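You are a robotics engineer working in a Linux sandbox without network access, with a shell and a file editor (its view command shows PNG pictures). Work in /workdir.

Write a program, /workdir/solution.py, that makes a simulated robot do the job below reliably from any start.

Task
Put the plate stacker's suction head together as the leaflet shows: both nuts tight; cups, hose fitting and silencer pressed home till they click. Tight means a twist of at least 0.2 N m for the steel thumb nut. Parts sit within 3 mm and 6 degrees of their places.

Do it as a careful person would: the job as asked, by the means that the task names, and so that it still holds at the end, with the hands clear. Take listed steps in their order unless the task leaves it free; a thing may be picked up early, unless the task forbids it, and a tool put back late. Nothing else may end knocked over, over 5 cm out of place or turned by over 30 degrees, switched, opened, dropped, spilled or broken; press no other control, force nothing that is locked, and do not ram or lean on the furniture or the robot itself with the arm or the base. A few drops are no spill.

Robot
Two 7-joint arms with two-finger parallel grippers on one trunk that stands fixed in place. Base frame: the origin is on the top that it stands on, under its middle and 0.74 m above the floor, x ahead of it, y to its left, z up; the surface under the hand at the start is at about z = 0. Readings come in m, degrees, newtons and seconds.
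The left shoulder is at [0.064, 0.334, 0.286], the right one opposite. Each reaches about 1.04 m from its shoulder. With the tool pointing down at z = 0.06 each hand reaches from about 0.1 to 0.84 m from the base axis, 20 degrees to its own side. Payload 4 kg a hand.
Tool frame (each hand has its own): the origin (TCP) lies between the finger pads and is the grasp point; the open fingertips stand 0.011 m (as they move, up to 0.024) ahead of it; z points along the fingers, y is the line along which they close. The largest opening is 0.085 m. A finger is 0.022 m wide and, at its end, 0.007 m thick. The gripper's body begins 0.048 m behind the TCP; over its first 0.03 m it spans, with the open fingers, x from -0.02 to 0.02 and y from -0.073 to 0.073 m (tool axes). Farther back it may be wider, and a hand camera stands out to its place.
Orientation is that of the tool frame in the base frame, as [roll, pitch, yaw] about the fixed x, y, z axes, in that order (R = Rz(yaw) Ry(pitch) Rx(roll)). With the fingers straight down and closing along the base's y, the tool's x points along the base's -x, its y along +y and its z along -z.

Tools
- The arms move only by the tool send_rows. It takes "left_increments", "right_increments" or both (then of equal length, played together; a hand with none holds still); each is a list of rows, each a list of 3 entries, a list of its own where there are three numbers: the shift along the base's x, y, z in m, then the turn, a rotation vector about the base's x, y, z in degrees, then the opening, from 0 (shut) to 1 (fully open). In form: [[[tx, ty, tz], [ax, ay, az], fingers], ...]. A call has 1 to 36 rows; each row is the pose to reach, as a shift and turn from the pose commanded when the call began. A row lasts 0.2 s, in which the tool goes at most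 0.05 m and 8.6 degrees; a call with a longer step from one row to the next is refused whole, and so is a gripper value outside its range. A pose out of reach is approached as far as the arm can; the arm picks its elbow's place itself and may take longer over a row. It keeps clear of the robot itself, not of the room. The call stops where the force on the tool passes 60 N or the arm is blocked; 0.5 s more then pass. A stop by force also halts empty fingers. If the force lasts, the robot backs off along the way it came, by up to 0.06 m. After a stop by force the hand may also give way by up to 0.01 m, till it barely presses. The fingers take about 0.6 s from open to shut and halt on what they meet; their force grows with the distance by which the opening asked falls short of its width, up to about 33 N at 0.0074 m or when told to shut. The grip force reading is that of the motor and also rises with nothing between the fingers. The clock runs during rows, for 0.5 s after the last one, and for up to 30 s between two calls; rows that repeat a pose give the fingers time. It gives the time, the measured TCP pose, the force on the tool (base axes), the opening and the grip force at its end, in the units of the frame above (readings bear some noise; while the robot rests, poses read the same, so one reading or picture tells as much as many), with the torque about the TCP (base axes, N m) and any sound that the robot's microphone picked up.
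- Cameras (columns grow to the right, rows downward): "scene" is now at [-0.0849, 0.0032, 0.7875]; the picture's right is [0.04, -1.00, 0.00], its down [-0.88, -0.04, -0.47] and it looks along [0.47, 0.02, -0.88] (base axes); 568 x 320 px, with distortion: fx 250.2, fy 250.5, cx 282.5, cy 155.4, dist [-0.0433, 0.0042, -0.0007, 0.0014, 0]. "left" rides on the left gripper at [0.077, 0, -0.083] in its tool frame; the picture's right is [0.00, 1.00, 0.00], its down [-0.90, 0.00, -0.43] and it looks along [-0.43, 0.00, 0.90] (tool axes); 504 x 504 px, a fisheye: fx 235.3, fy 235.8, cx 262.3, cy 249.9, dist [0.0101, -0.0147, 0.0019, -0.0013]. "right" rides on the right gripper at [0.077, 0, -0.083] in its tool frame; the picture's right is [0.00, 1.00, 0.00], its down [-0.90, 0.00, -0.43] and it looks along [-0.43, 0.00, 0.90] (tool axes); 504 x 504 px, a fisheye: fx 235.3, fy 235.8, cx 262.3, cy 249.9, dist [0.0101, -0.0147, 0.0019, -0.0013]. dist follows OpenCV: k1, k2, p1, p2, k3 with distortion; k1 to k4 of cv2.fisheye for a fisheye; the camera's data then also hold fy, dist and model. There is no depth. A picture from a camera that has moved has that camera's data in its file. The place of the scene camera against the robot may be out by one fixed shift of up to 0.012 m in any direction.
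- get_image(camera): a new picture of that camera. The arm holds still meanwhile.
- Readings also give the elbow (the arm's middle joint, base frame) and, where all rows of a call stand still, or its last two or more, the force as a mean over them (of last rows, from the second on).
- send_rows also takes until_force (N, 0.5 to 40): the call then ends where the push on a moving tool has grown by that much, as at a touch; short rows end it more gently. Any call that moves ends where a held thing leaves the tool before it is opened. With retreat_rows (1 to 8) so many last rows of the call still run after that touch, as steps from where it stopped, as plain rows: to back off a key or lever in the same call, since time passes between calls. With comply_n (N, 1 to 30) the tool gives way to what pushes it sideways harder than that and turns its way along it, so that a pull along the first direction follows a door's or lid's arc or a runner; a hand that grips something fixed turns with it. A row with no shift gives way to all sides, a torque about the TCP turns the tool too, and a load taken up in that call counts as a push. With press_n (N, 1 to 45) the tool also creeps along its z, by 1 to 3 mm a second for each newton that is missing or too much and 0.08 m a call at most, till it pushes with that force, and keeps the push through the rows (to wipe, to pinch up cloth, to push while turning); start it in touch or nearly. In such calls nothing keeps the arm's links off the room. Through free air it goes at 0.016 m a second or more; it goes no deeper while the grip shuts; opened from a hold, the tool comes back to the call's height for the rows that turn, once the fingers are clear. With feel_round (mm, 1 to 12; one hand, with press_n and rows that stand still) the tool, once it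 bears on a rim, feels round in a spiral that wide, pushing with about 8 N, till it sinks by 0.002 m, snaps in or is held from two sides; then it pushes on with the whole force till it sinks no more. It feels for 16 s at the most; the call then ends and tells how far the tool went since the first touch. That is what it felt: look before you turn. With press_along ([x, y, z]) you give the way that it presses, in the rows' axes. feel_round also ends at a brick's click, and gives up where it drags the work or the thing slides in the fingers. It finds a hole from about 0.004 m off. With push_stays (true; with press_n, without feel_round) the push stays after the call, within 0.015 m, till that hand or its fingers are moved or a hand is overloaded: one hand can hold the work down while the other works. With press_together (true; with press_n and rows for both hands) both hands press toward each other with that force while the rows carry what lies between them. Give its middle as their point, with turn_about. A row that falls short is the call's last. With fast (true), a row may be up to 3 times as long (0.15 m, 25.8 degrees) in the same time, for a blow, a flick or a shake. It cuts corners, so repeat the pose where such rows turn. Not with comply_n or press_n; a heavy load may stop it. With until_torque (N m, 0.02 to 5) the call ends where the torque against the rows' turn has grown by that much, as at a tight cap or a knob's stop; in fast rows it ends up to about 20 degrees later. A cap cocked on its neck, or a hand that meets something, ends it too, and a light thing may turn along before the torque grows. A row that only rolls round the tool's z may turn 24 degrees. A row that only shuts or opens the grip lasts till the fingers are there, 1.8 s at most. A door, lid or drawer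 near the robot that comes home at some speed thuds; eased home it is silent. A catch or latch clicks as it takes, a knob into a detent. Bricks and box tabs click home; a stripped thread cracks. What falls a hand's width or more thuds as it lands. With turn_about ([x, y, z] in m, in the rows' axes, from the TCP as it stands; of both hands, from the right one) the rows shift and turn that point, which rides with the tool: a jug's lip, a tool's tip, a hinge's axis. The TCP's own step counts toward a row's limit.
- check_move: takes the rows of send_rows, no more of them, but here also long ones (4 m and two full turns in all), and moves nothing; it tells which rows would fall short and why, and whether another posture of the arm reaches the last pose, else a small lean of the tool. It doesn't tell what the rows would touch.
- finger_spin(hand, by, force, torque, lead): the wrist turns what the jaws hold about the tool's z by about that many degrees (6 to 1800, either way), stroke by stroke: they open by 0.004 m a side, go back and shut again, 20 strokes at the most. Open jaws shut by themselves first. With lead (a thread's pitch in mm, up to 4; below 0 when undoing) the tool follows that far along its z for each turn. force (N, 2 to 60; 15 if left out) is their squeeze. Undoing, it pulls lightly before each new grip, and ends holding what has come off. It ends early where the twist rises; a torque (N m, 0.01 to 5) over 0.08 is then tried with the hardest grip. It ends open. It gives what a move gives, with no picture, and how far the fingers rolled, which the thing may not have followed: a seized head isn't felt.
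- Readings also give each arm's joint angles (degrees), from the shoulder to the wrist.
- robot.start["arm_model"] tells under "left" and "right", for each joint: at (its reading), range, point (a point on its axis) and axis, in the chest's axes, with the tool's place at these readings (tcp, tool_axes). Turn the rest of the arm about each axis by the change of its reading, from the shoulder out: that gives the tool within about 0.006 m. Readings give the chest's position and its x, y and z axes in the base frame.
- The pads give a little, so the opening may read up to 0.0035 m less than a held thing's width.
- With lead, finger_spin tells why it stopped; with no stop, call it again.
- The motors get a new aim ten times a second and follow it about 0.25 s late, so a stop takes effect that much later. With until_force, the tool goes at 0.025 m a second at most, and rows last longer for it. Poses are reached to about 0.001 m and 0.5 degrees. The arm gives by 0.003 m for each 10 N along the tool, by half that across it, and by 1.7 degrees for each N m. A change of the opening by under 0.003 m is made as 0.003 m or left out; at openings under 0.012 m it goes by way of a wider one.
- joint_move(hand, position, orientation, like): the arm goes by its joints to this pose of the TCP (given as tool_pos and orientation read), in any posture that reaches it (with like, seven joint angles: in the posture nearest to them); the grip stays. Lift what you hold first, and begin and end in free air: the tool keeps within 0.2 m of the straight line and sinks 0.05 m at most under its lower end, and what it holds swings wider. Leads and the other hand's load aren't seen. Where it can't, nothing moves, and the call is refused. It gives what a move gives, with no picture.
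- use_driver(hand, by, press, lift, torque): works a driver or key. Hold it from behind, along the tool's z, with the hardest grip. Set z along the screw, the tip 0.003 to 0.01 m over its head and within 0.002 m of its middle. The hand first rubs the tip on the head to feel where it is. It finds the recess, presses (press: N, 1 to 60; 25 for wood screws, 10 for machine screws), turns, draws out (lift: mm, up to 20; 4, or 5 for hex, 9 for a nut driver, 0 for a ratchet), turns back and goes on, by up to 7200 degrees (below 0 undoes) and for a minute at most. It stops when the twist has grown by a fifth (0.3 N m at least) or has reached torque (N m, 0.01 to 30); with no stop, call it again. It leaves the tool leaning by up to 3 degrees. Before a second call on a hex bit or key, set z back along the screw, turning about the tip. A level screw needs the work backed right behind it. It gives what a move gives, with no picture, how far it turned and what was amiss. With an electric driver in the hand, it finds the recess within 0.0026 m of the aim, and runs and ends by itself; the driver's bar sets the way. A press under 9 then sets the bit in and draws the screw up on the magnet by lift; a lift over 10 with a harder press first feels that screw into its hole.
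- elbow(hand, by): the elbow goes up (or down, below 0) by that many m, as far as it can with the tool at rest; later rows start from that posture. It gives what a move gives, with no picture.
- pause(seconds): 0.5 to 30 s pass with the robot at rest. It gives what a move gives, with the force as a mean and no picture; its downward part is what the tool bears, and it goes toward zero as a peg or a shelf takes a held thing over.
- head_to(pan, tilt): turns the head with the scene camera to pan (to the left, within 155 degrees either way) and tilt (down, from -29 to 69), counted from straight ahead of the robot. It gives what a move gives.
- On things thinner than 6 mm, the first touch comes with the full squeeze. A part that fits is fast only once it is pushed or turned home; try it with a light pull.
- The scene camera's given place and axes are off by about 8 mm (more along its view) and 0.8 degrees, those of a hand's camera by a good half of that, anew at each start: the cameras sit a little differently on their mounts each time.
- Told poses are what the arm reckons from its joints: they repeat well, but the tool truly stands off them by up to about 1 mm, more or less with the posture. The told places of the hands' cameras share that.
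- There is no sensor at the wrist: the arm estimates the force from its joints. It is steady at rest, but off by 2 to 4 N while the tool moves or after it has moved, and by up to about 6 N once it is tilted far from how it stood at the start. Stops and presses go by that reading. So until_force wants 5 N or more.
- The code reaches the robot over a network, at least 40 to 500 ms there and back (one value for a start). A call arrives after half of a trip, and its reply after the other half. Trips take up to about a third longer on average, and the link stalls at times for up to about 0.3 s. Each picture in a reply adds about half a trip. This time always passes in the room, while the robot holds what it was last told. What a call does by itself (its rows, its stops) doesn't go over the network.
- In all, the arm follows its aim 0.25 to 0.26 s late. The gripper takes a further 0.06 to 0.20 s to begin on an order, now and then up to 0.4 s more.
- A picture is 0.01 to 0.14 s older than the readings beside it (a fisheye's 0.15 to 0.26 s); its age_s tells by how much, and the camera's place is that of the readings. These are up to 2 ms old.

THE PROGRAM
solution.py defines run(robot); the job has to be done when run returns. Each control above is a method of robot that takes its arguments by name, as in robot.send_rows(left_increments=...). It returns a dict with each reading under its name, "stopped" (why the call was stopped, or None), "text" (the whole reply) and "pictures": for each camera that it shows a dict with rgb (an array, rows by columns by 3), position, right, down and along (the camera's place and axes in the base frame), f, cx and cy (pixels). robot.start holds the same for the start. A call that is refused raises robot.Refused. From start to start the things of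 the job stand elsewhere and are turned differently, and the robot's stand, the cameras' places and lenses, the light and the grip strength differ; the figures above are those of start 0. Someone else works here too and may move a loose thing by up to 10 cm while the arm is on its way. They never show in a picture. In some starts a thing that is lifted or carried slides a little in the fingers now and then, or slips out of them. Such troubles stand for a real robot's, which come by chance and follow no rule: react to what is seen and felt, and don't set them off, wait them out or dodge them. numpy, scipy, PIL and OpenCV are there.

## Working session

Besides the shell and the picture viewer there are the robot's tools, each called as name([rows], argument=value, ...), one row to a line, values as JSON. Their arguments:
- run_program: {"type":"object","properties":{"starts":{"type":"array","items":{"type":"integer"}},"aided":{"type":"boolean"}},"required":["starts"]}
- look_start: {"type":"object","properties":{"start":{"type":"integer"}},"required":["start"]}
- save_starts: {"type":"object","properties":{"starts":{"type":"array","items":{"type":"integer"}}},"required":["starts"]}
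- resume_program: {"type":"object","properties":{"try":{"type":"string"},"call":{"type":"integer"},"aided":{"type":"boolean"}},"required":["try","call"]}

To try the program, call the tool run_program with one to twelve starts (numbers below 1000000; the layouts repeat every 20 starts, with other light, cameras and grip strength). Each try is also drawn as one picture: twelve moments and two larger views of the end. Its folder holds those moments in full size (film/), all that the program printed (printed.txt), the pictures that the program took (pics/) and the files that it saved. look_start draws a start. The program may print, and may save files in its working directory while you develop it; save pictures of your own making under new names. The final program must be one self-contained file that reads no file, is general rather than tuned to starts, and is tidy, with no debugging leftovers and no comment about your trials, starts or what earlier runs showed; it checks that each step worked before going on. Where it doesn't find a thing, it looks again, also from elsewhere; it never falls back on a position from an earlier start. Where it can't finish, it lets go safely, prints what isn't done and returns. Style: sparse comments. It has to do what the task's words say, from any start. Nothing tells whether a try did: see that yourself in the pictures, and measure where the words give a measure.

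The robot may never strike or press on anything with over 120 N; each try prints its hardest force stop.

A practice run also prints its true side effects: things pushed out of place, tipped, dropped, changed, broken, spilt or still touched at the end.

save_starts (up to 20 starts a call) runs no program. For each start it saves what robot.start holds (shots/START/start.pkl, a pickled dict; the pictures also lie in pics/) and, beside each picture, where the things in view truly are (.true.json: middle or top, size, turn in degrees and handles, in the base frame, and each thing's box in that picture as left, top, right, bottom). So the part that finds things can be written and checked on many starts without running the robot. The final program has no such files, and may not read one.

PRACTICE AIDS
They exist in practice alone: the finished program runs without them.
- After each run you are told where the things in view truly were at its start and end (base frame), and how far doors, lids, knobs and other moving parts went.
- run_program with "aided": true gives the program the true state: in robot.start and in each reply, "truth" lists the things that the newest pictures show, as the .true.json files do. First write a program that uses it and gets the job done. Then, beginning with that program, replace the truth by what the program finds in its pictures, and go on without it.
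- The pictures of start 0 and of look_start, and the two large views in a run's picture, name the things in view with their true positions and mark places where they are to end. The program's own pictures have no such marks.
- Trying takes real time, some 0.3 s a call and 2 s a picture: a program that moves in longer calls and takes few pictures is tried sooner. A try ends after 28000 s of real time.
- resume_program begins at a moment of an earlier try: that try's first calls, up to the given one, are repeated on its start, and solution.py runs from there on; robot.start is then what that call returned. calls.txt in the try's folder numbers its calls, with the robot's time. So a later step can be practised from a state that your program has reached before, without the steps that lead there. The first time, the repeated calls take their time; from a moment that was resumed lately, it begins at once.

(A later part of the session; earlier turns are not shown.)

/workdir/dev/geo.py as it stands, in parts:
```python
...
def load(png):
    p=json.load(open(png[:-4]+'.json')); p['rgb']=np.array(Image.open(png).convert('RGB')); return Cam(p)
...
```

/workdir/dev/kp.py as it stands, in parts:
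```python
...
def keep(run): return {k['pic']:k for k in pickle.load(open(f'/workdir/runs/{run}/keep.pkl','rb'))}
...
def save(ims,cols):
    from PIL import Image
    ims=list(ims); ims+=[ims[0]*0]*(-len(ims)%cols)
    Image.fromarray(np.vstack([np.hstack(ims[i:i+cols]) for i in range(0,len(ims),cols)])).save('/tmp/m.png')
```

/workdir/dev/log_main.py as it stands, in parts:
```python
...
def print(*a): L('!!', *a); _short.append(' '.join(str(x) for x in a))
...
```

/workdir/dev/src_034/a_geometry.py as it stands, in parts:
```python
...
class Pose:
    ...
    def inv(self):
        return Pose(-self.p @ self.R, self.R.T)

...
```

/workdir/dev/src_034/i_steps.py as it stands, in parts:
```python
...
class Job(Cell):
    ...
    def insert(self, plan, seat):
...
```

```bash
cd /workdir; ls runs/034_start921 runs/034_start921/pics | head -40; ls runs/034_start921/pics | wc -l; head -150 runs/034_start921/calls.txt | cut -c1-220
```

```text
runs/034_start921:
calls.txt
film
film.png
pics
printed.txt
solution.py

runs/034_start921/pics:
000_left.json
000_left.png
000_right.json
000_right.png
000_scene.json
000_scene.png
008_scene.json
008_scene.png
013_left.json
013_left.png
017_left.json
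017_left.png
021_left.json
021_left.png
024_left.json
024_left.png
035_right.json
035_right.png
039_right.json
039_right.png
043_right.json
043_right.png
047_right.json
047_right.png
050_right.json
050_right.png
053_right.json
053_right.png
055_right.json
055_right.png
063_left.json
970
1 2.4 s joint_move
2 4.8 s joint_move
3 7.5 s joint_move
4 10.0 s joint_move
5 13.1 s joint_move
6 13.4 s get_image
7 18.1 s joint_move
8 21.8 s joint_move
9 22.8 s send_rows
10 23.0 s get_image
11 28.8 s joint_move
12 29.7 s send_rows
13 30.0 s get_image
14 35.7 s joint_move
15 36.6 s send_rows
16 36.9 s get_image
17 39.0 s joint_move
18 40.0 s send_rows
19 40.3 s get_image
20 46.3 s joint_move
21 49.5 s joint_move
22 52.8 s joint_move
23 61.2 s joint_move
24 69.6 s joint_move
25 70.5 s send_rows
26 70.8 s get_image
27 76.5 s joint_move
28 77.4 s send_rows
29 77.7 s get_image
30 83.4 s joint_move
31 84.3 s send_rows
32 84.6 s get_image
33 88.8 s joint_move
34 89.8 s send_rows
35 90.1 s get_image
36 98.5 s joint_move
37 98.7 s get_image
38 117.7 s joint_move
39 118.0 s get_image
40 121.6 s joint_move
41 121.9 s get_image
42 125.7 s joint_move
43 128.6 s joint_move
44 132.3 s joint_move
45 135.4 s joint_move
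46 138.9 s joint_move
47 139.2 s get_image
48 142.0 s joint_move
49 154.7 s joint_move
50 155.0 s get_image
51 162.0 s joint_move
52 162.2 s get_image
53 166.8 s joint_move
54 167.0 s get_image
55 176.9 s joint_move
56 177.2 s get_image
57 183.3 s joint_move
58 186.5 s joint_move
59 186.7 s get_image
60 194.9 s joint_move
61 195.2 s get_image
62 200.1 s joint_move
63 203.3 s joint_move
64 206.5 s joint_move
65 209.1 s joint_move
66 209.4 s get_image
67 212.5 s joint_move
68 212.8 s get_image
69 219.5 s joint_move
70 222.9 s joint_move
71 226.2 s joint_move
72 226.5 s get_image
73 230.0 s joint_move
74 230.2 s get_image
75 234.3 s joint_move
76 234.6 s get_image
77 239.9 s joint_move
78 240.2 s get_image
79 248.0 s joint_move
80 248.3 s get_image
81 252.0 s joint_move
82 255.0 s joint_move
83 255.3 s get_image
84 259.5 s joint_move
85 259.8 s get_image
86 264.6 s joint_move
87 267.0 s joint_move
88 270.5 s joint_move
89 270.7 s get_image
90 279.0 s joint_move
91 279.3 s get_image
92 284.4 s joint_move
93 284.7 s get_image
94 293.9 s joint_move
95 297.8 s joint_move
96 298.1 s get_image
97 303.1 s joint_move
98 305.6 s joint_move
99 305.8 s get_image
100 311.0 s joint_move
101 313.7 s joint_move
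102 315.6 s joint_move
103 315.9 s get_image
104 322.5 s joint_move
105 327.5 s joint_move
106 329.4 s joint_move
107 329.7 s get_image
108 333.9 s joint_move
109 337.0 s joint_move
110 339.9 s joint_move
111 340.2 s get_image
112 344.8 s joint_move
113 348.0 s joint_move
114 348.2 s get_image
115 352.8 s joint_move
116 356.4 s joint_move
117 356.6 s get_image
118 362.5 s joint_move
119 365.7 s joint_move
120 367.2 s joint_move
121 367.5 s get_image
122 372.4 s joint_move
123 375.8 s joint_move
124 376.1 s get_image
125 381.2 s joint_move
126 384.3 s joint_move
127 387.6 s joint_move
128 387.9 s get_image
129 390.7 s joint_move
130 394.8 s joint_move
131 398.9 s joint_move
132 402.9 s joint_move
133 403.2 s get_image
134 408.2 s joint_move
135 411.4 s joint_move
136 412.8 s joint_move
137 416.0 s joint_move
138 420.3 s joint_move
139 422.3 s joint_move
140 422.6 s get_image
141 426.1 s joint_move
142 429.3 s joint_move
143 431.8 s joint_move
144 435.0 s joint_move
145 435.2 s get_image
146 440.1 s joint_move
147 443.4 s joint_move
148 446.1 s joint_move
149 446.4 s get_image
150 453.1 s joint_move
```

View /workdir/runs/034_start921/film.png

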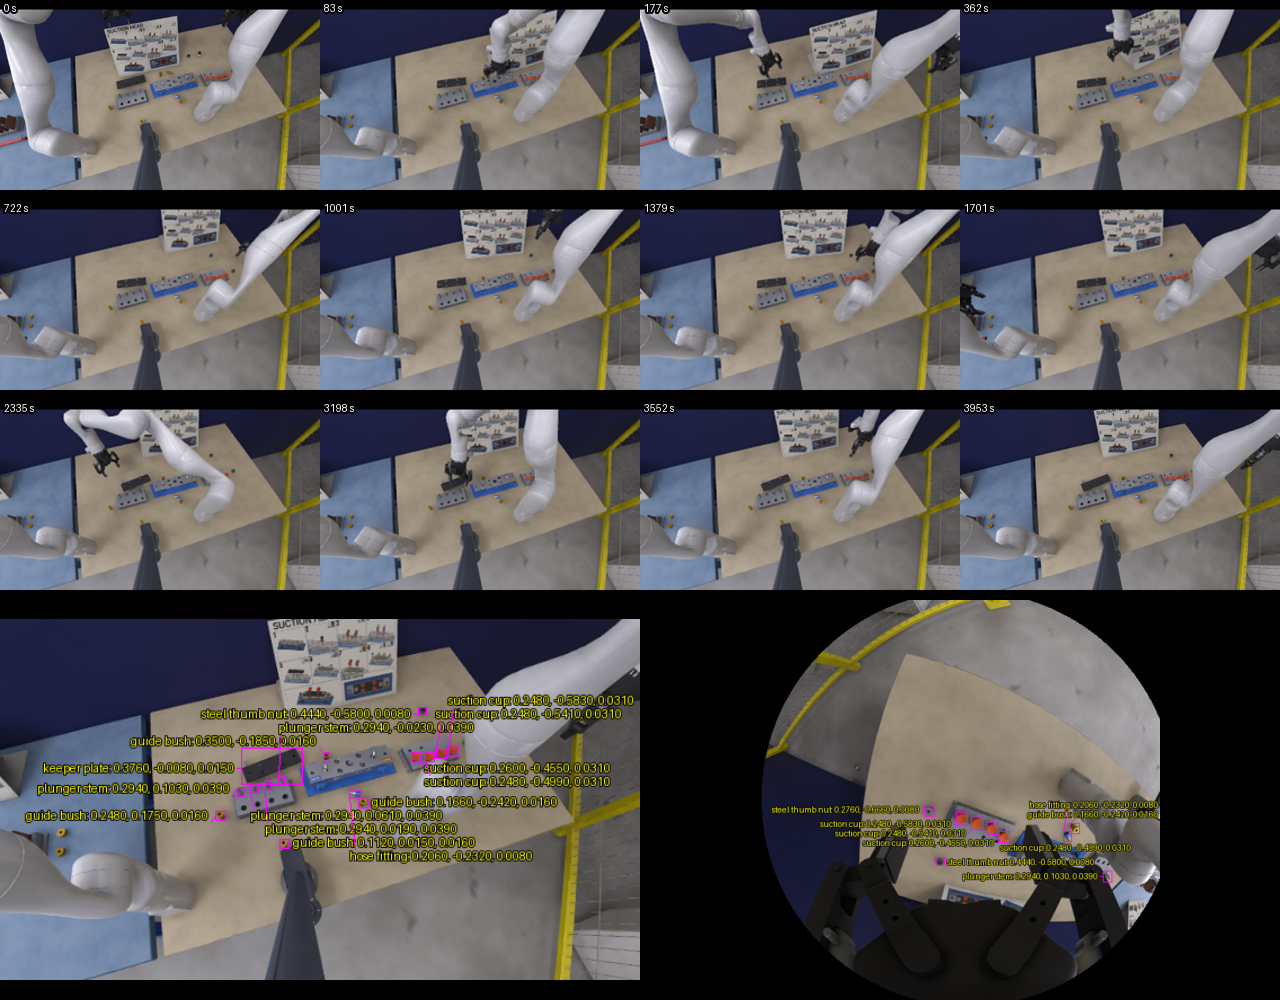

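```bash
cd /workdir && ls runs/034_start921/film && cat runs/034_start921/printed.txt | head && python - <<'EOF'
from PIL import Image
import glob
d='runs/034_start921/pics/'
fs=[d+'000_scene.png',d+'008_scene.png']
ims=[Image.open(f).convert('RGB').resize((1136,640),Image.BICUBIC) for f in fs]
m=Image.new('RGB',(1136,1280))
for i,im in enumerate(ims): m.paste(im,(0,640*i))
m.save('/tmp/m.png')
fs=sorted(glob.glob(d+'0[0-4]*_left.png')+glob.glob(d+'0[0-4]*_right.png'))[:10]
print(fs)
m=Image.new('RGB',(504*4,504*3))
for i,f in enumerate(fs): m.paste(Image.open(f).convert('RGB').rotate(180),(504*(i%4),504*(i//4)))
m.resize((1512,1134)).save('/tmp/m2.png')
EOF
```

```text
00_0s.png
01_83s.png
02_177s.png
03_362s.png
04_722s.png
05_1001s.png
06_1379s.png
07_1701s.png
08_2335s.png
09_3198s.png
10_3552s.png
11_3953s.png
dust filter: none was found that can be taken
dust filter: the fingertips did not meet its top
dust filter: none was found that can be taken
dust filter: none was found that can be taken
dust filter: none was found that can be taken
Stopped: the dust filter could not be fitted.
Not done: dust filter, guide bush, guide bush, guide bush, guide bush, plunger stem, plunger stem, plunger stem, plunger stem, keeper plate, thumb nut, thumb nut, suction cup, suction cup, suction cup, suction cup, hose fitting, silencer.
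['runs/034_start921/pics/000_left.png', 'runs/034_start921/pics/000_right.png', 'runs/034_start921/pics/013_left.png', 'runs/034_start921/pics/017_left.png', 'runs/034_start921/pics/021_left.png', 'runs/034_start921/pics/024_left.png', 'runs/034_start921/pics/035_right.png', 'runs/034_start921/pics/039_right.png', 'runs/034_start921/pics/043_right.png', 'runs/034_start921/pics/047_right.png']
```

View /tmp/m.png

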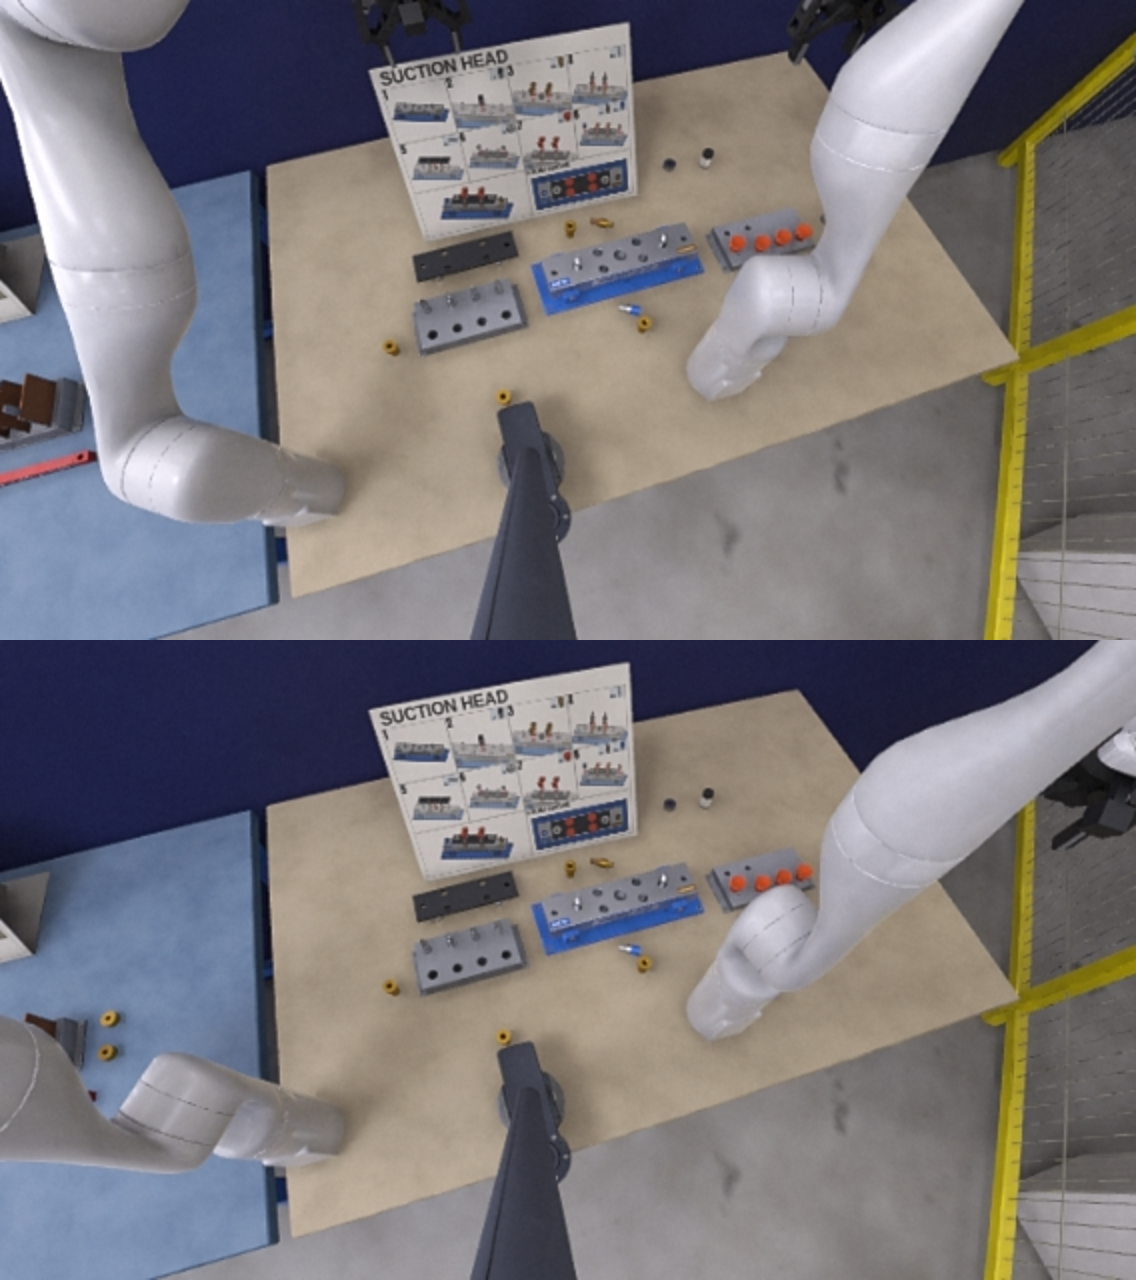

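View /tmp/m2.png

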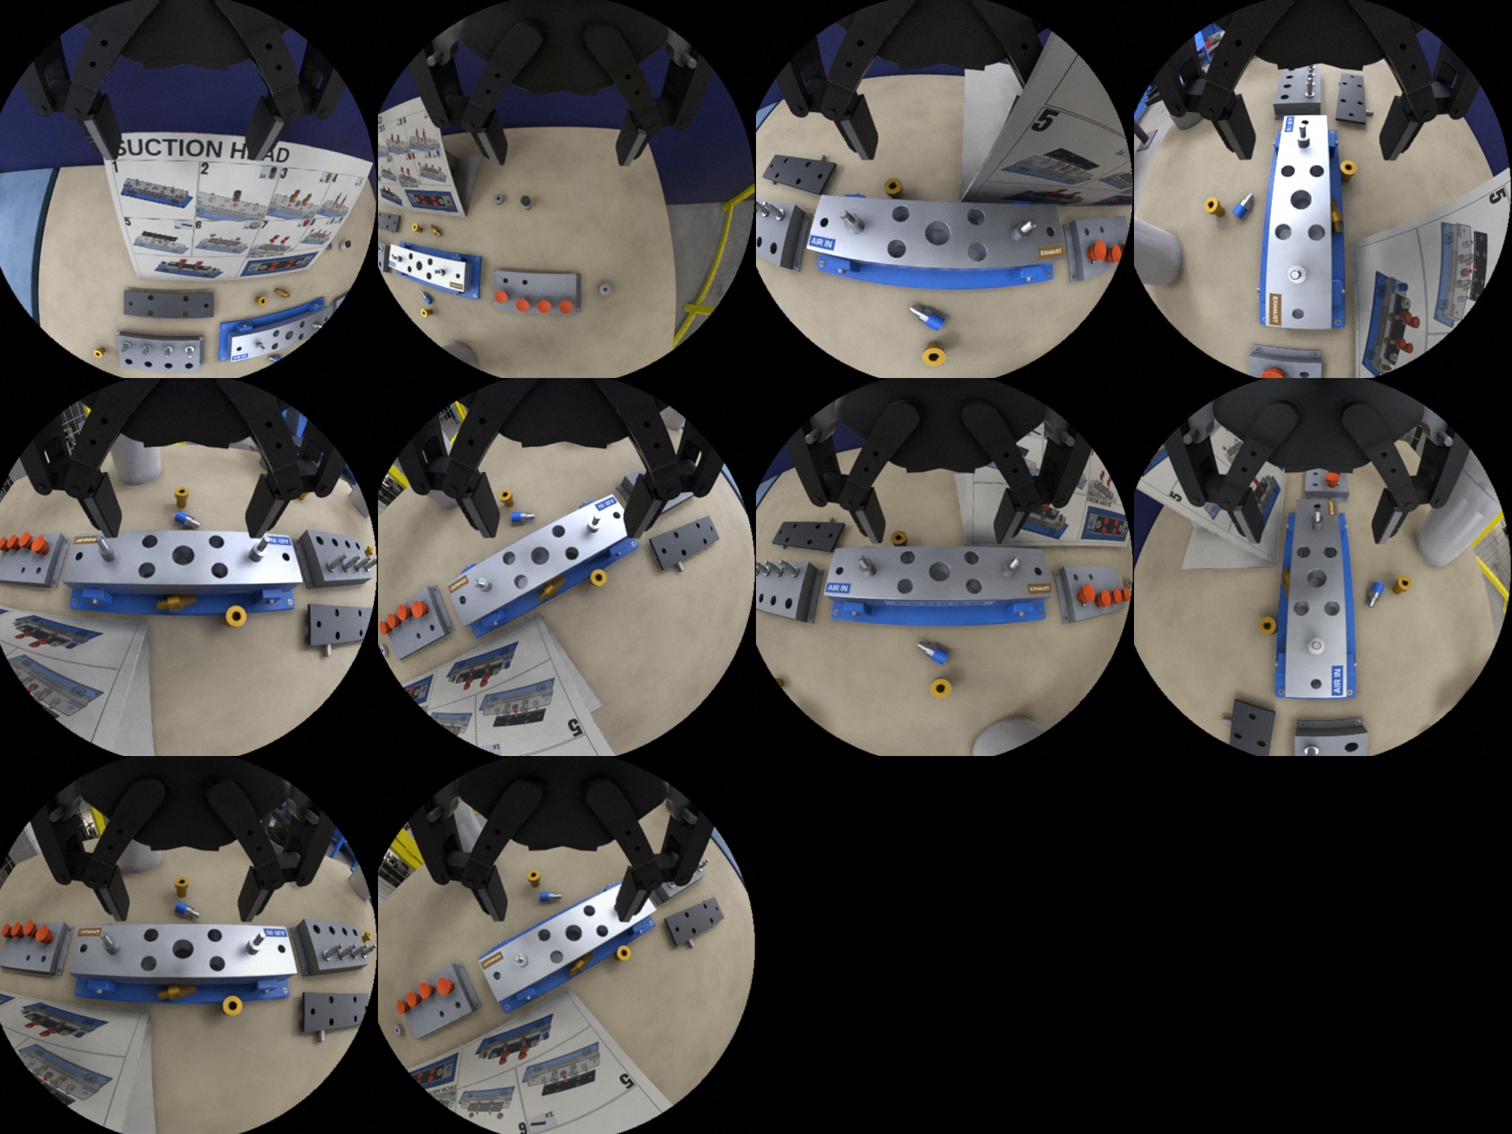

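```bash
cd /workdir && cat dev/fake.py | head -60; ls shots | tr '\n' ' '; ls runs | awk -F_ '{print $1}' | sort | uniq -c | tr '\n' ' '; cat runs/034_start921/pics/008_scene.json | head -40; cat runs/034_start921/pics/013_left.json | head -60
```

```text
import sys,pickle,numpy as np,time
sys.path.insert(0,'/workdir'); sys.path.insert(0,'/workdir/dev')
from solution import *
class Fake:
    Refused=RuntimeError
    def __init__(s,n): s.start=pickle.load(open(f'/workdir/shots/{n}/start.pkl','rb'))
def cell(n,xy):
    c=Cell(Fake(n)); c.set_station(Pose((*xy,0))); return c
from builtins import print
0 1 10 11 12 13 14 15 16 17 18 19 2 3 4 5 6 7 8 9       1 002       1 003       1 004       1 005       1 006       1 007      10 008       1 009       1 010       1 011       1 012       1 013       1 014       1 015       1 016       1 017       4 018      12 019      12 020      12 021      12 022      12 023      12 024      12 025      12 026      12 027      12 028       1 029       1 030       4 031       6 032      12 033      12 034 {"position": [-0.0928, -0.0203, 0.7834], "right": [-0.2903, -0.9569, 0.0], "down": [-0.8673, 0.2631, -0.4226], "along": [0.4045, -0.1227, -0.9063], "f": 243.2, "cx": 282.5, "cy": 155.4, "fy": 243.5, "dist": [-0.0433, 0.0042, -0.0007, 0.0014, 0], "model": "radial", "age_s": 0.065}{"position": [0.2404, -0.2398, 0.2129], "right": [-0.0356, 0.9993, -0.0122], "down": [0.8644, 0.0369, 0.5015], "along": [0.5015, 0.0073, -0.8651], "f": 235.3, "cx": 262.3, "cy": 249.9, "fy": 235.8, "dist": [0.0101, -0.0147, 0.0019, -0.0013], "model": "fisheye", "age_s": 0.205}
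```

```bash
cd /workdir && python - <<'EOF'
from PIL import Image, ImageDraw
import glob,re
ds=[d for d in sorted(glob.glob('runs/*_start*')) if int(d.split('start')[1])%20==1]
print(ds)
m=Image.new('RGB',(568*3,320*((len(ds)+2)//3)))
for i,d in enumerate(ds):
    try: im=Image.open(d+'/pics/000_scene.png').convert('RGB')
    except Exception as e: print(d,e); continue
    ImageDraw.Draw(im).text((5,5),d,fill='yellow'); m.paste(im,(568*(i%3),320*(i//3)))
m.save('/tmp/m.png')
EOF
```

```text
['runs/019_start1', 'runs/020_start1', 'runs/021_start1', 'runs/022_start101', 'runs/024_start301', 'runs/025_start401', 'runs/027_start601', 'runs/028_start701', 'runs/032_start801', 'runs/034_start921']
```

View /tmp/m.png

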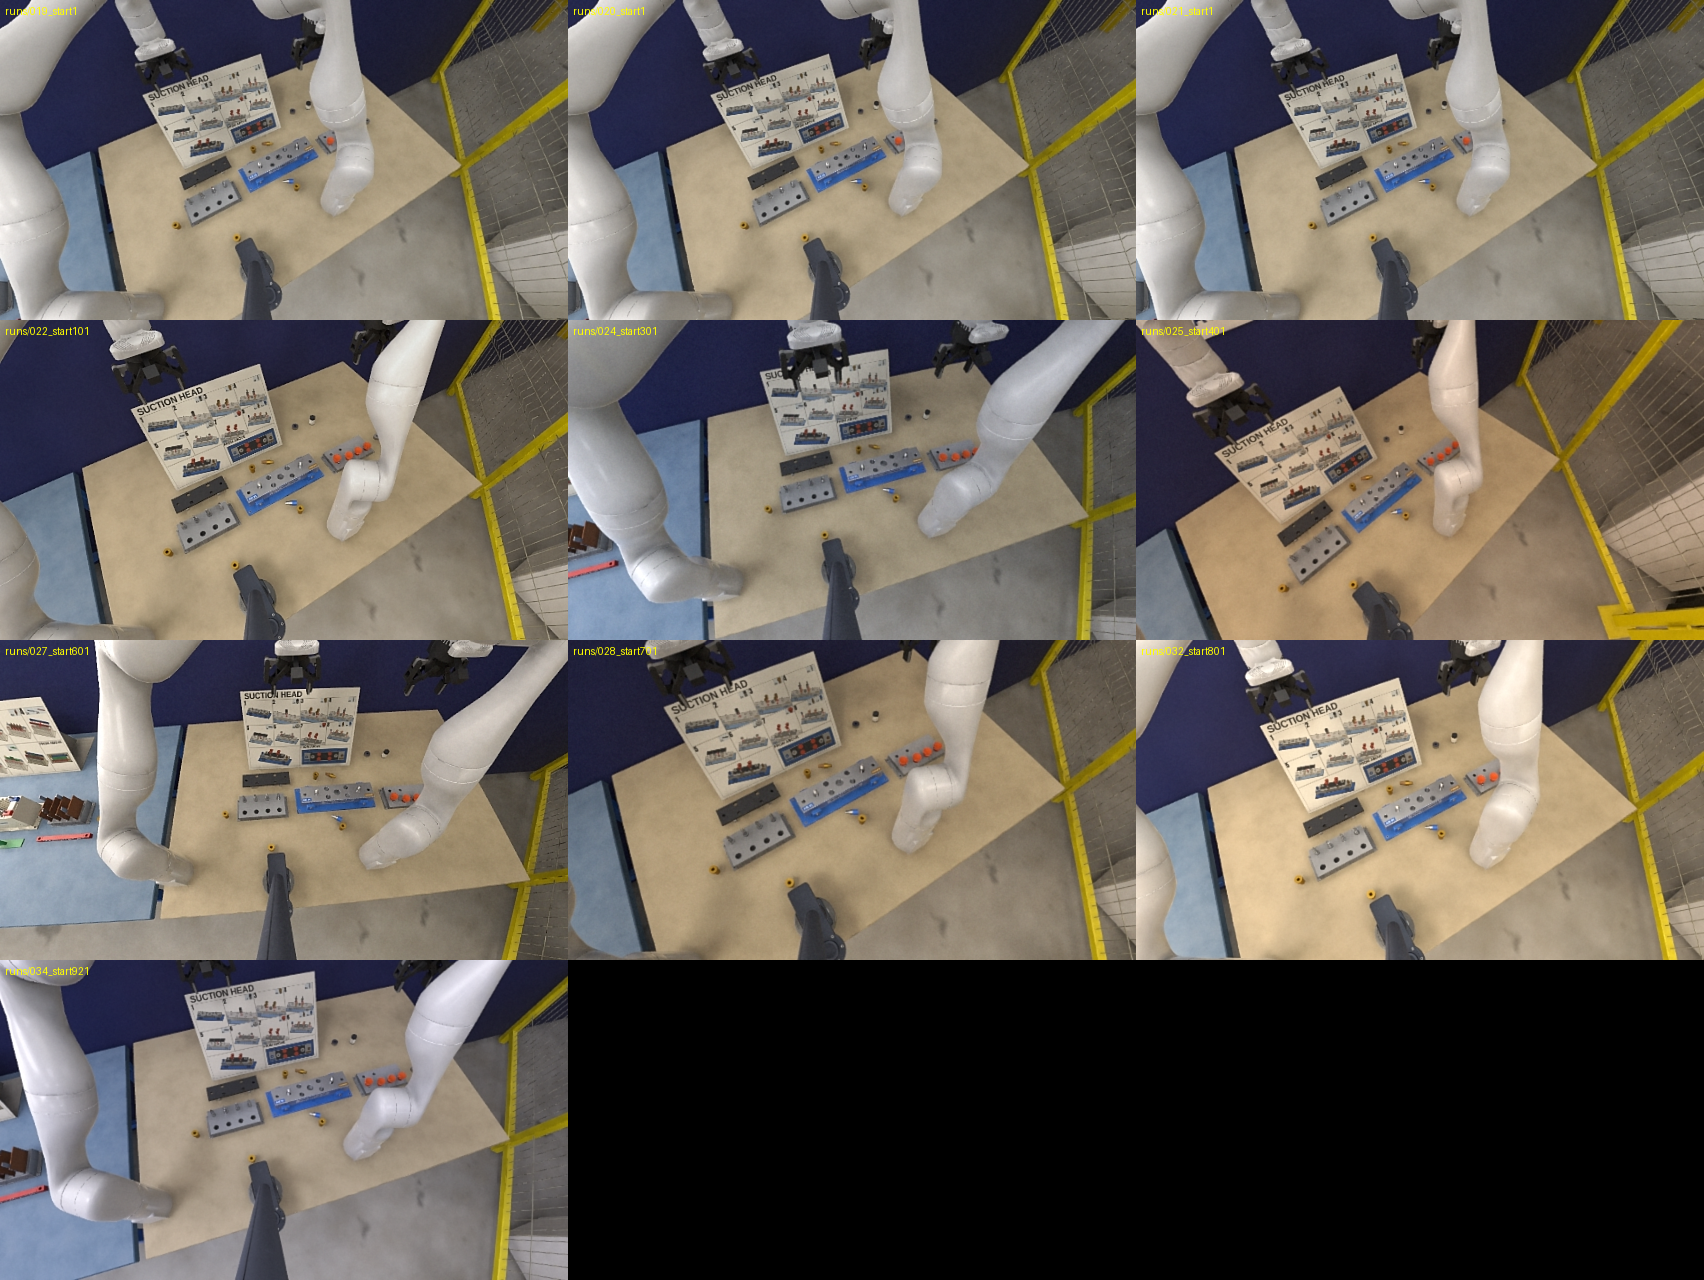

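```bash
cd /workdir && cat > dev/t_leaf.py <<'EOF'
import sys; sys.path.insert(0,'/workdir/dev')
from kp import *
import glob
res={}
for d in sorted(glob.glob('/workdir/runs/0[23][0-9]_start*')):
    run=d.split('/')[-1]; lay=int(run.split('start')[1])%20
    if int(run[:3])<26: continue
    try: ks=keep(run)
    except Exception: continue
    k=ks[max(ks)]
    if 'leaflet' not in k or not k['leaflet']: continue
    st=Pose(*k['station']); p,R,h=k['leaflet'][0]
    face=st.inv()*Pose(p,R); foot=face((-h[0],0,-h[2]))
    res.setdefault(lay,[]).append((run,np.round(foot[:2]*1e3),round(np.degrees(np.arctan2(-face.R[0,1],face.R[1,1])),1),np.round(st.p[:2],2)))
for lay in sorted(res): print(lay,*res[lay])
EOF
python dev/t_leaf.py
```

```text
0 ('026_start500', array([218.,  48.]), np.float64(-4.0), array([ 0.29, -0.14])) ('028_start700', array([218.,  46.]), np.float64(-4.0), array([ 0.29, -0.14])) ('031_start800', array([218.,  44.]), np.float64(-4.5), array([ 0.29, -0.14])) ('033_start820', array([218.,  50.]), np.float64(-4.5), array([ 0.29, -0.14]))
1 ('028_start701', array([151., 115.]), np.float64(-2.5), array([ 0.29, -0.24])) ('032_start801', array([155., 105.]), np.float64(-4.0), array([ 0.29, -0.24]))
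2 ('026_start502', array([226., -12.]), np.float64(-1.0), array([0.29, 0.06])) ('033_start822', array([226., -12.]), np.float64(-1.0), array([0.29, 0.06]))
3 ('026_start503', array([218., -18.]), np.float64(4.0), array([ 0.29, -0.14])) ('031_start803', array([220., -14.]), np.float64(4.5), array([ 0.29, -0.14])) ('033_start823', array([218., -18.]), np.float64(4.5), array([ 0.29, -0.14]))
4 ('026_start504', array([218.,   2.]), np.float64(0.0), array([0.29, 0.06])) ('032_start804', array([220.,   4.]), np.float64(-0.5), array([0.29, 0.06]))
5 ('028_start705', array([228., -12.]), np.float64(-1.0), array([0.29, 0.06])) ('030_start705', array([228., -12.]), np.float64(-1.0), array([0.29, 0.06])) ('033_start825', array([228., -14.]), np.float64(-0.5), array([0.29, 0.06]))
6 ('026_start506', array([232.,  64.]), np.float64(-2.0), array([0.24, 0.01])) ('031_start806', array([234.,  66.]), np.float64(-1.0), array([0.24, 0.01])) ('032_start806', array([234.,  66.]), np.float64(-1.0), array([0.24, 0.01]))
7 ('028_start707', array([212.,  24.]), np.float64(1.5), array([ 0.19, -0.24])) ('033_start827', array([212.,  20.]), np.float64(1.5), array([ 0.19, -0.24]))
8 ('026_start508', array([206., -42.]), np.float64(2.0), array([0.24, 0.01])) ('033_start828', array([206., -44.]), np.float64(2.5), array([0.24, 0.01]))
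9 ('028_start709', array([230., -26.]), np.float64(0.5), array([ 0.29, -0.19])) ('031_start809', array([232., -22.]), np.float64(-0.5), array([ 0.29, -0.19]))
10 ('026_start510', array([232.,  -6.]), np.float64(1.5), array([ 0.24, -0.09])) ('033_start830', array([236.,  -8.]), np.float64(1.5), array([ 0.24, -0.09]))
11 ('028_start711', array([230.,  24.]), np.float64(1.0), array([0.24, 0.01])) ('032_start811', array([226.,  28.]), np.float64(-0.0), array([0.24, 0.01]))
12 ('026_start512', array([222., -54.]), np.float64(1.0), array([ 0.29, -0.04])) ('028_start712', array([222., -52.]), np.float64(1.5), array([ 0.29, -0.04])) ('033_start832', array([222., -52.]), np.float64(1.5), array([ 0.29, -0.04]))
13 ('026_start513', array([184., -60.]), np.float64(-4.0), array([ 0.29, -0.04])) ('028_start713', array([184., -58.]), np.float64(-4.5), array([ 0.29, -0.04])) ('033_start833', array([184., -58.]), np.float64(-4.5), array([ 0.29, -0.04]))
14 ('026_start514', array([190.,  34.]), np.float64(-3.5), array([ 0.29, -0.14])) ('033_start834', array([190.,  32.]), np.float64(-3.5), array([ 0.29, -0.14]))
15 ('028_start715', array([218., -32.]), np.float64(-1.0), array([ 0.24, -0.09])) ('033_start835', array([220., -30.]), np.float64(-1.0), array([ 0.24, -0.09]))
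16 ('026_start516', array([238.,  60.]), np.float64(1.0), array([ 0.29, -0.04])) ('028_start716', array([236.,  60.]), np.float64(0.0), array([ 0.29, -0.04])) ('029_start716', array([236.,  60.]), np.float64(-0.0), array([ 0.29, -0.04])) ('032_start816', array([238.,  64.]), np.float64(-1.0), array([ 0.29, -0.04]))
17 ('026_start517', array([230., -20.]), np.float64(1.5), array([0.24, 0.11])) ('033_start837', array([228., -22.]), np.float64(1.5), array([0.24, 0.11]))
18 ('028_start718', array([230., -48.]), np.float64(1.5), array([0.24, 0.21])) ('032_start818', array([230., -48.]), np.float64(1.5), array([0.24, 0.21]))
19 ('028_start719', array([206., -80.]), np.float64(3.0), array([ 0.29, -0.24]))
```

```bash
cd /workdir && cat > dev/leafdiff.py <<'EOF'
import sys,glob,numpy as np
from PIL import Image, ImageDraw
ds=[d for r in sys.argv[1:] for d in sorted(glob.glob(f'runs/{r}_start*'))]
ims=[]
for d in ds:
    fs=sorted(glob.glob(d+'/film/*.png'))
    a=np.array(Image.open(fs[0]).convert('L').resize((568,320))); b=np.array(Image.open(fs[-1]).convert('L').resize((568,320)))
    im=Image.fromarray(np.dstack([a,b,b])[:200,110:460]); ImageDraw.Draw(im).text((3,3),d[5:],fill='yellow'); ims.append(im)
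c=6; m=Image.new('RGB',(350*c,200*((len(ims)+c-1)//c)))
for i,im in enumerate(ims): m.paste(im,(350*(i%c),200*(i//c)))
m.save('/tmp/m.png')
EOF
python dev/leafdiff.py 027 034 033
```

```text
(no output)
```

View /tmp/m.png

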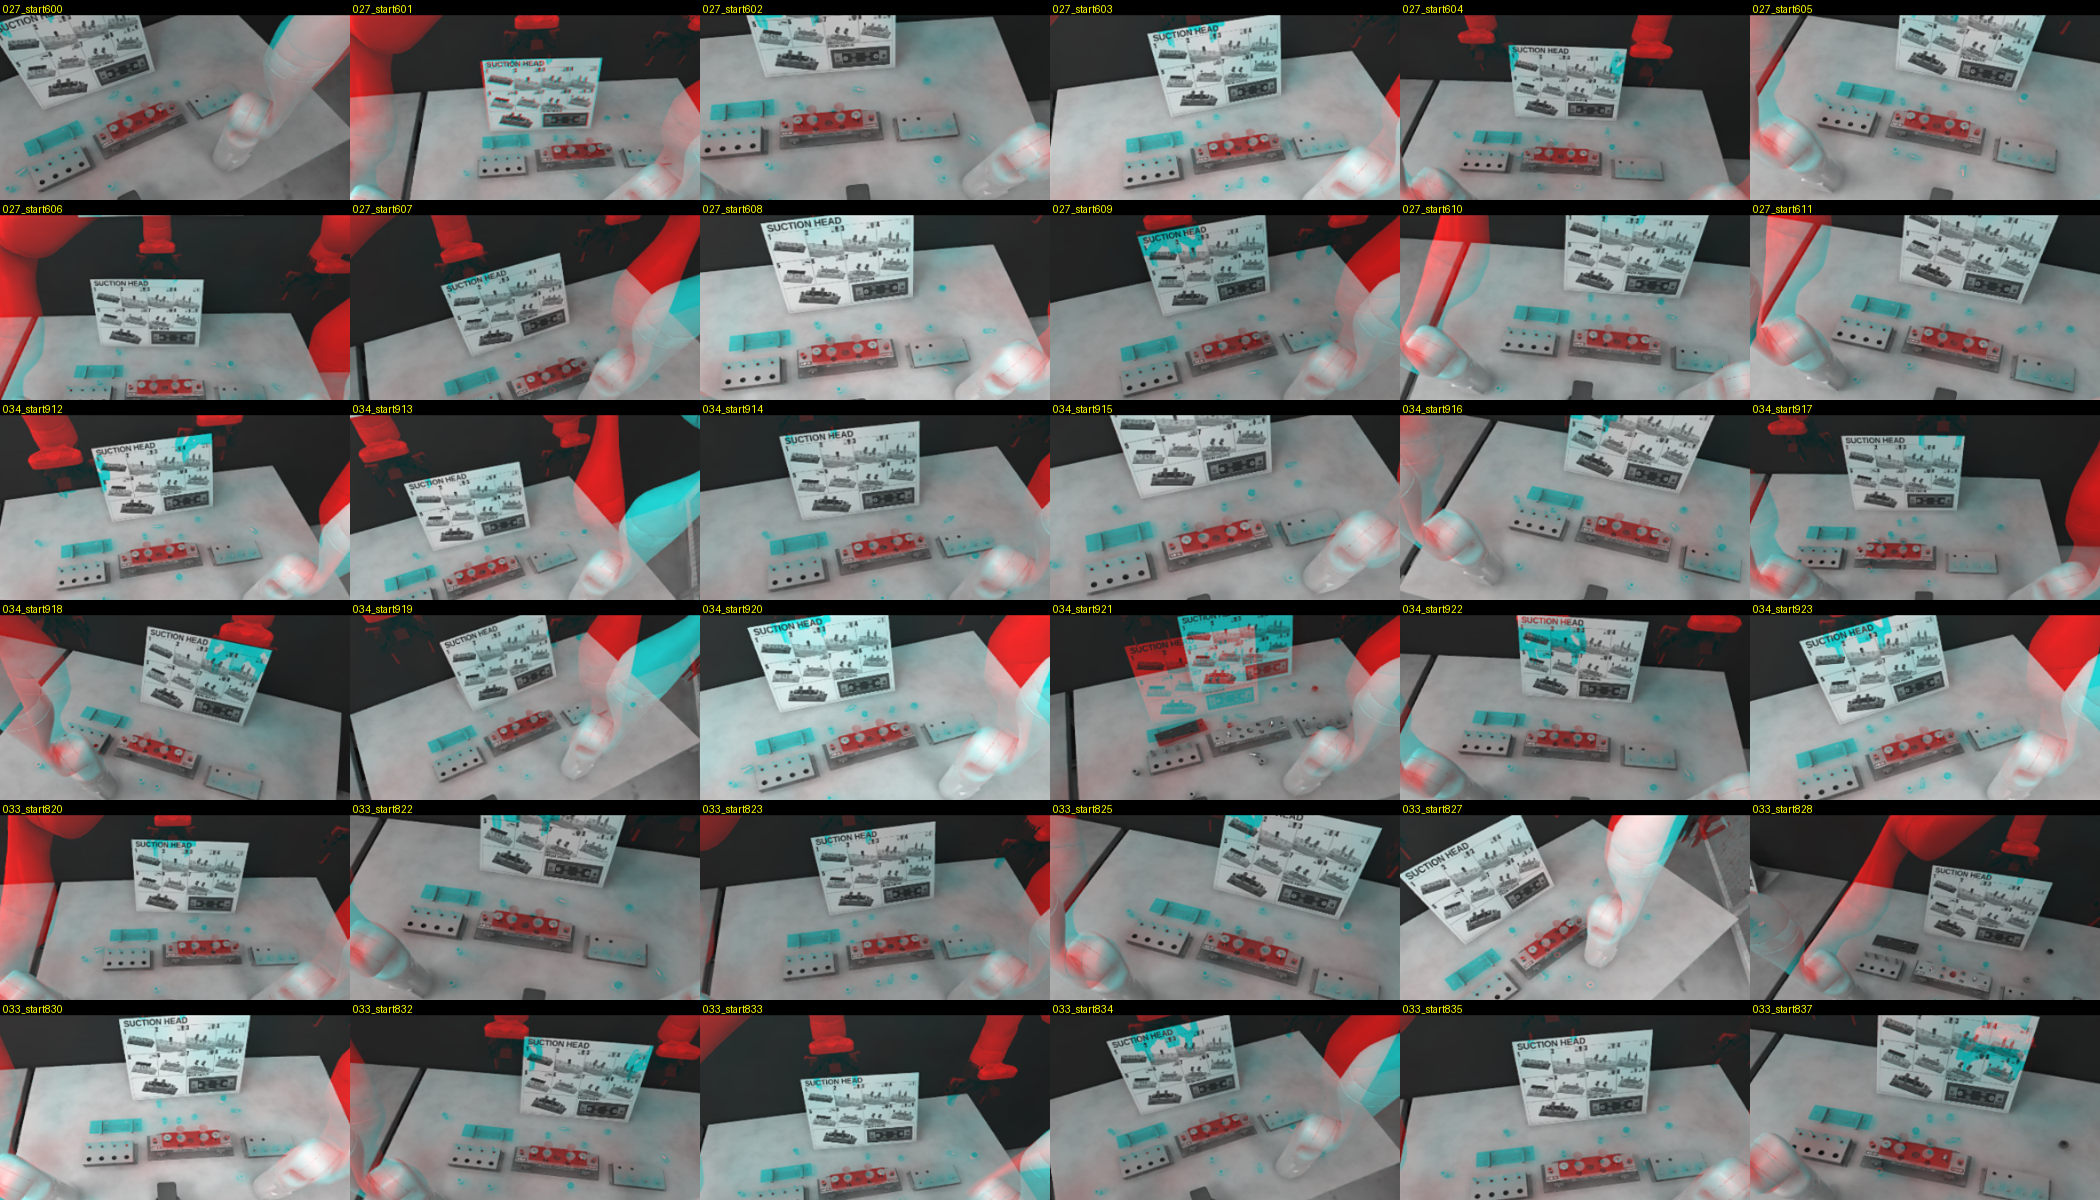

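```bash
cd /workdir && python dev/leafdiff.py 025 026 028 && python - <<'EOF'
import glob,json,numpy as np
a=[]
for f in glob.glob('runs/0[23]*_start*/pics/000_left.json')+glob.glob('runs/0[23]*_start*/pics/000_right.json'):
    a.append(json.load(open(f))['position'])
a=np.array(a); print(len(a),a.min(0),a.max(0)); print(np.sort(a[:,2])[:20]-0.083)
EOF
grep -n "spare\|leaflet" src/*.py dev/log_main.py dev/drop_main.py
```

```text
284 [-0.0072 -0.6818  0.356 ] [0.467  0.6168 0.4667]
[0.273  0.2731 0.2731 0.2736 0.2749 0.2781 0.2787 0.2787 0.2788 0.2791
 0.2797 0.2797 0.28   0.2803 0.2805 0.2808 0.2823 0.2826 0.2828 0.2831]
src/a_geometry.py:1:"""Assembles the plate stacker's suction head in the order of its leaflet."""
src/c_shapes.py:160:def leaflet_shapes(pose, spare=0.0):
src/c_shapes.py:161:    """The leaflet and the stand behind it; pose is the middle of its lower edge."""
src/c_shapes.py:163:    half = 210 + spare / MM
src/c_shapes.py:164:    return [block((0, 150), (-half, half), (0, 300), PAPER, 0.006 + spare).placed(face)]
src/e3_sight.py:387:def find_leaflet(views, station):
src/e3_sight.py:388:    """The middle of the leaflet's lower edge: there is table in front of it and beside it, but not on it."""
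src/g_cell.py:32:        self.leaflet, self.shadow = [], []
src/g_cell.py:42:        return self.fixtures + self.leaflet + self.shadow + parts
src/g_cell.py:92:        shapes = self.fixtures + self.leaflet + [self.other(arm).column(), self.other(arm).upright()]
src/g_cell.py:233:        self.leaflet = leaflet_shapes(pose * Pose((0.24, 0, 0)), spare=0.04)
src/g_cell.py:260:    def locate_leaflet(self, views):
src/g_cell.py:261:        """Till the leaflet's stand is found, the arms keep out of all the room behind the fixture."""
src/g_cell.py:263:            leaflet = find_leaflet([appraise(view, self.fixtures) for view in views], self.station)
src/g_cell.py:264:            if leaflet:
src/g_cell.py:265:                self.leaflet = leaflet_shapes(leaflet)
src/g_cell.py:273:        self.locate_leaflet(views)
src/h_planner.py:198:        """A plan that stages a hemmed-in part with whichever of all the grasps has room, right up to the leaflet."""
src/i_steps.py:3:# ---------------------------------------------------------------- the steps of the leaflet
dev/log_main.py:44:        station=job.station and (job.station.p, job.station.R), seat=_S.get('seat'), leaflet=[(s.pose.p, s.pose.R, s.half) for s in job.leaflet], mishaps=len(job.failed), n=_S['n'], parts=[(p.kind.name, p.pose.p, p.pose.R, p.fixed) for p in job.parts]))
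```

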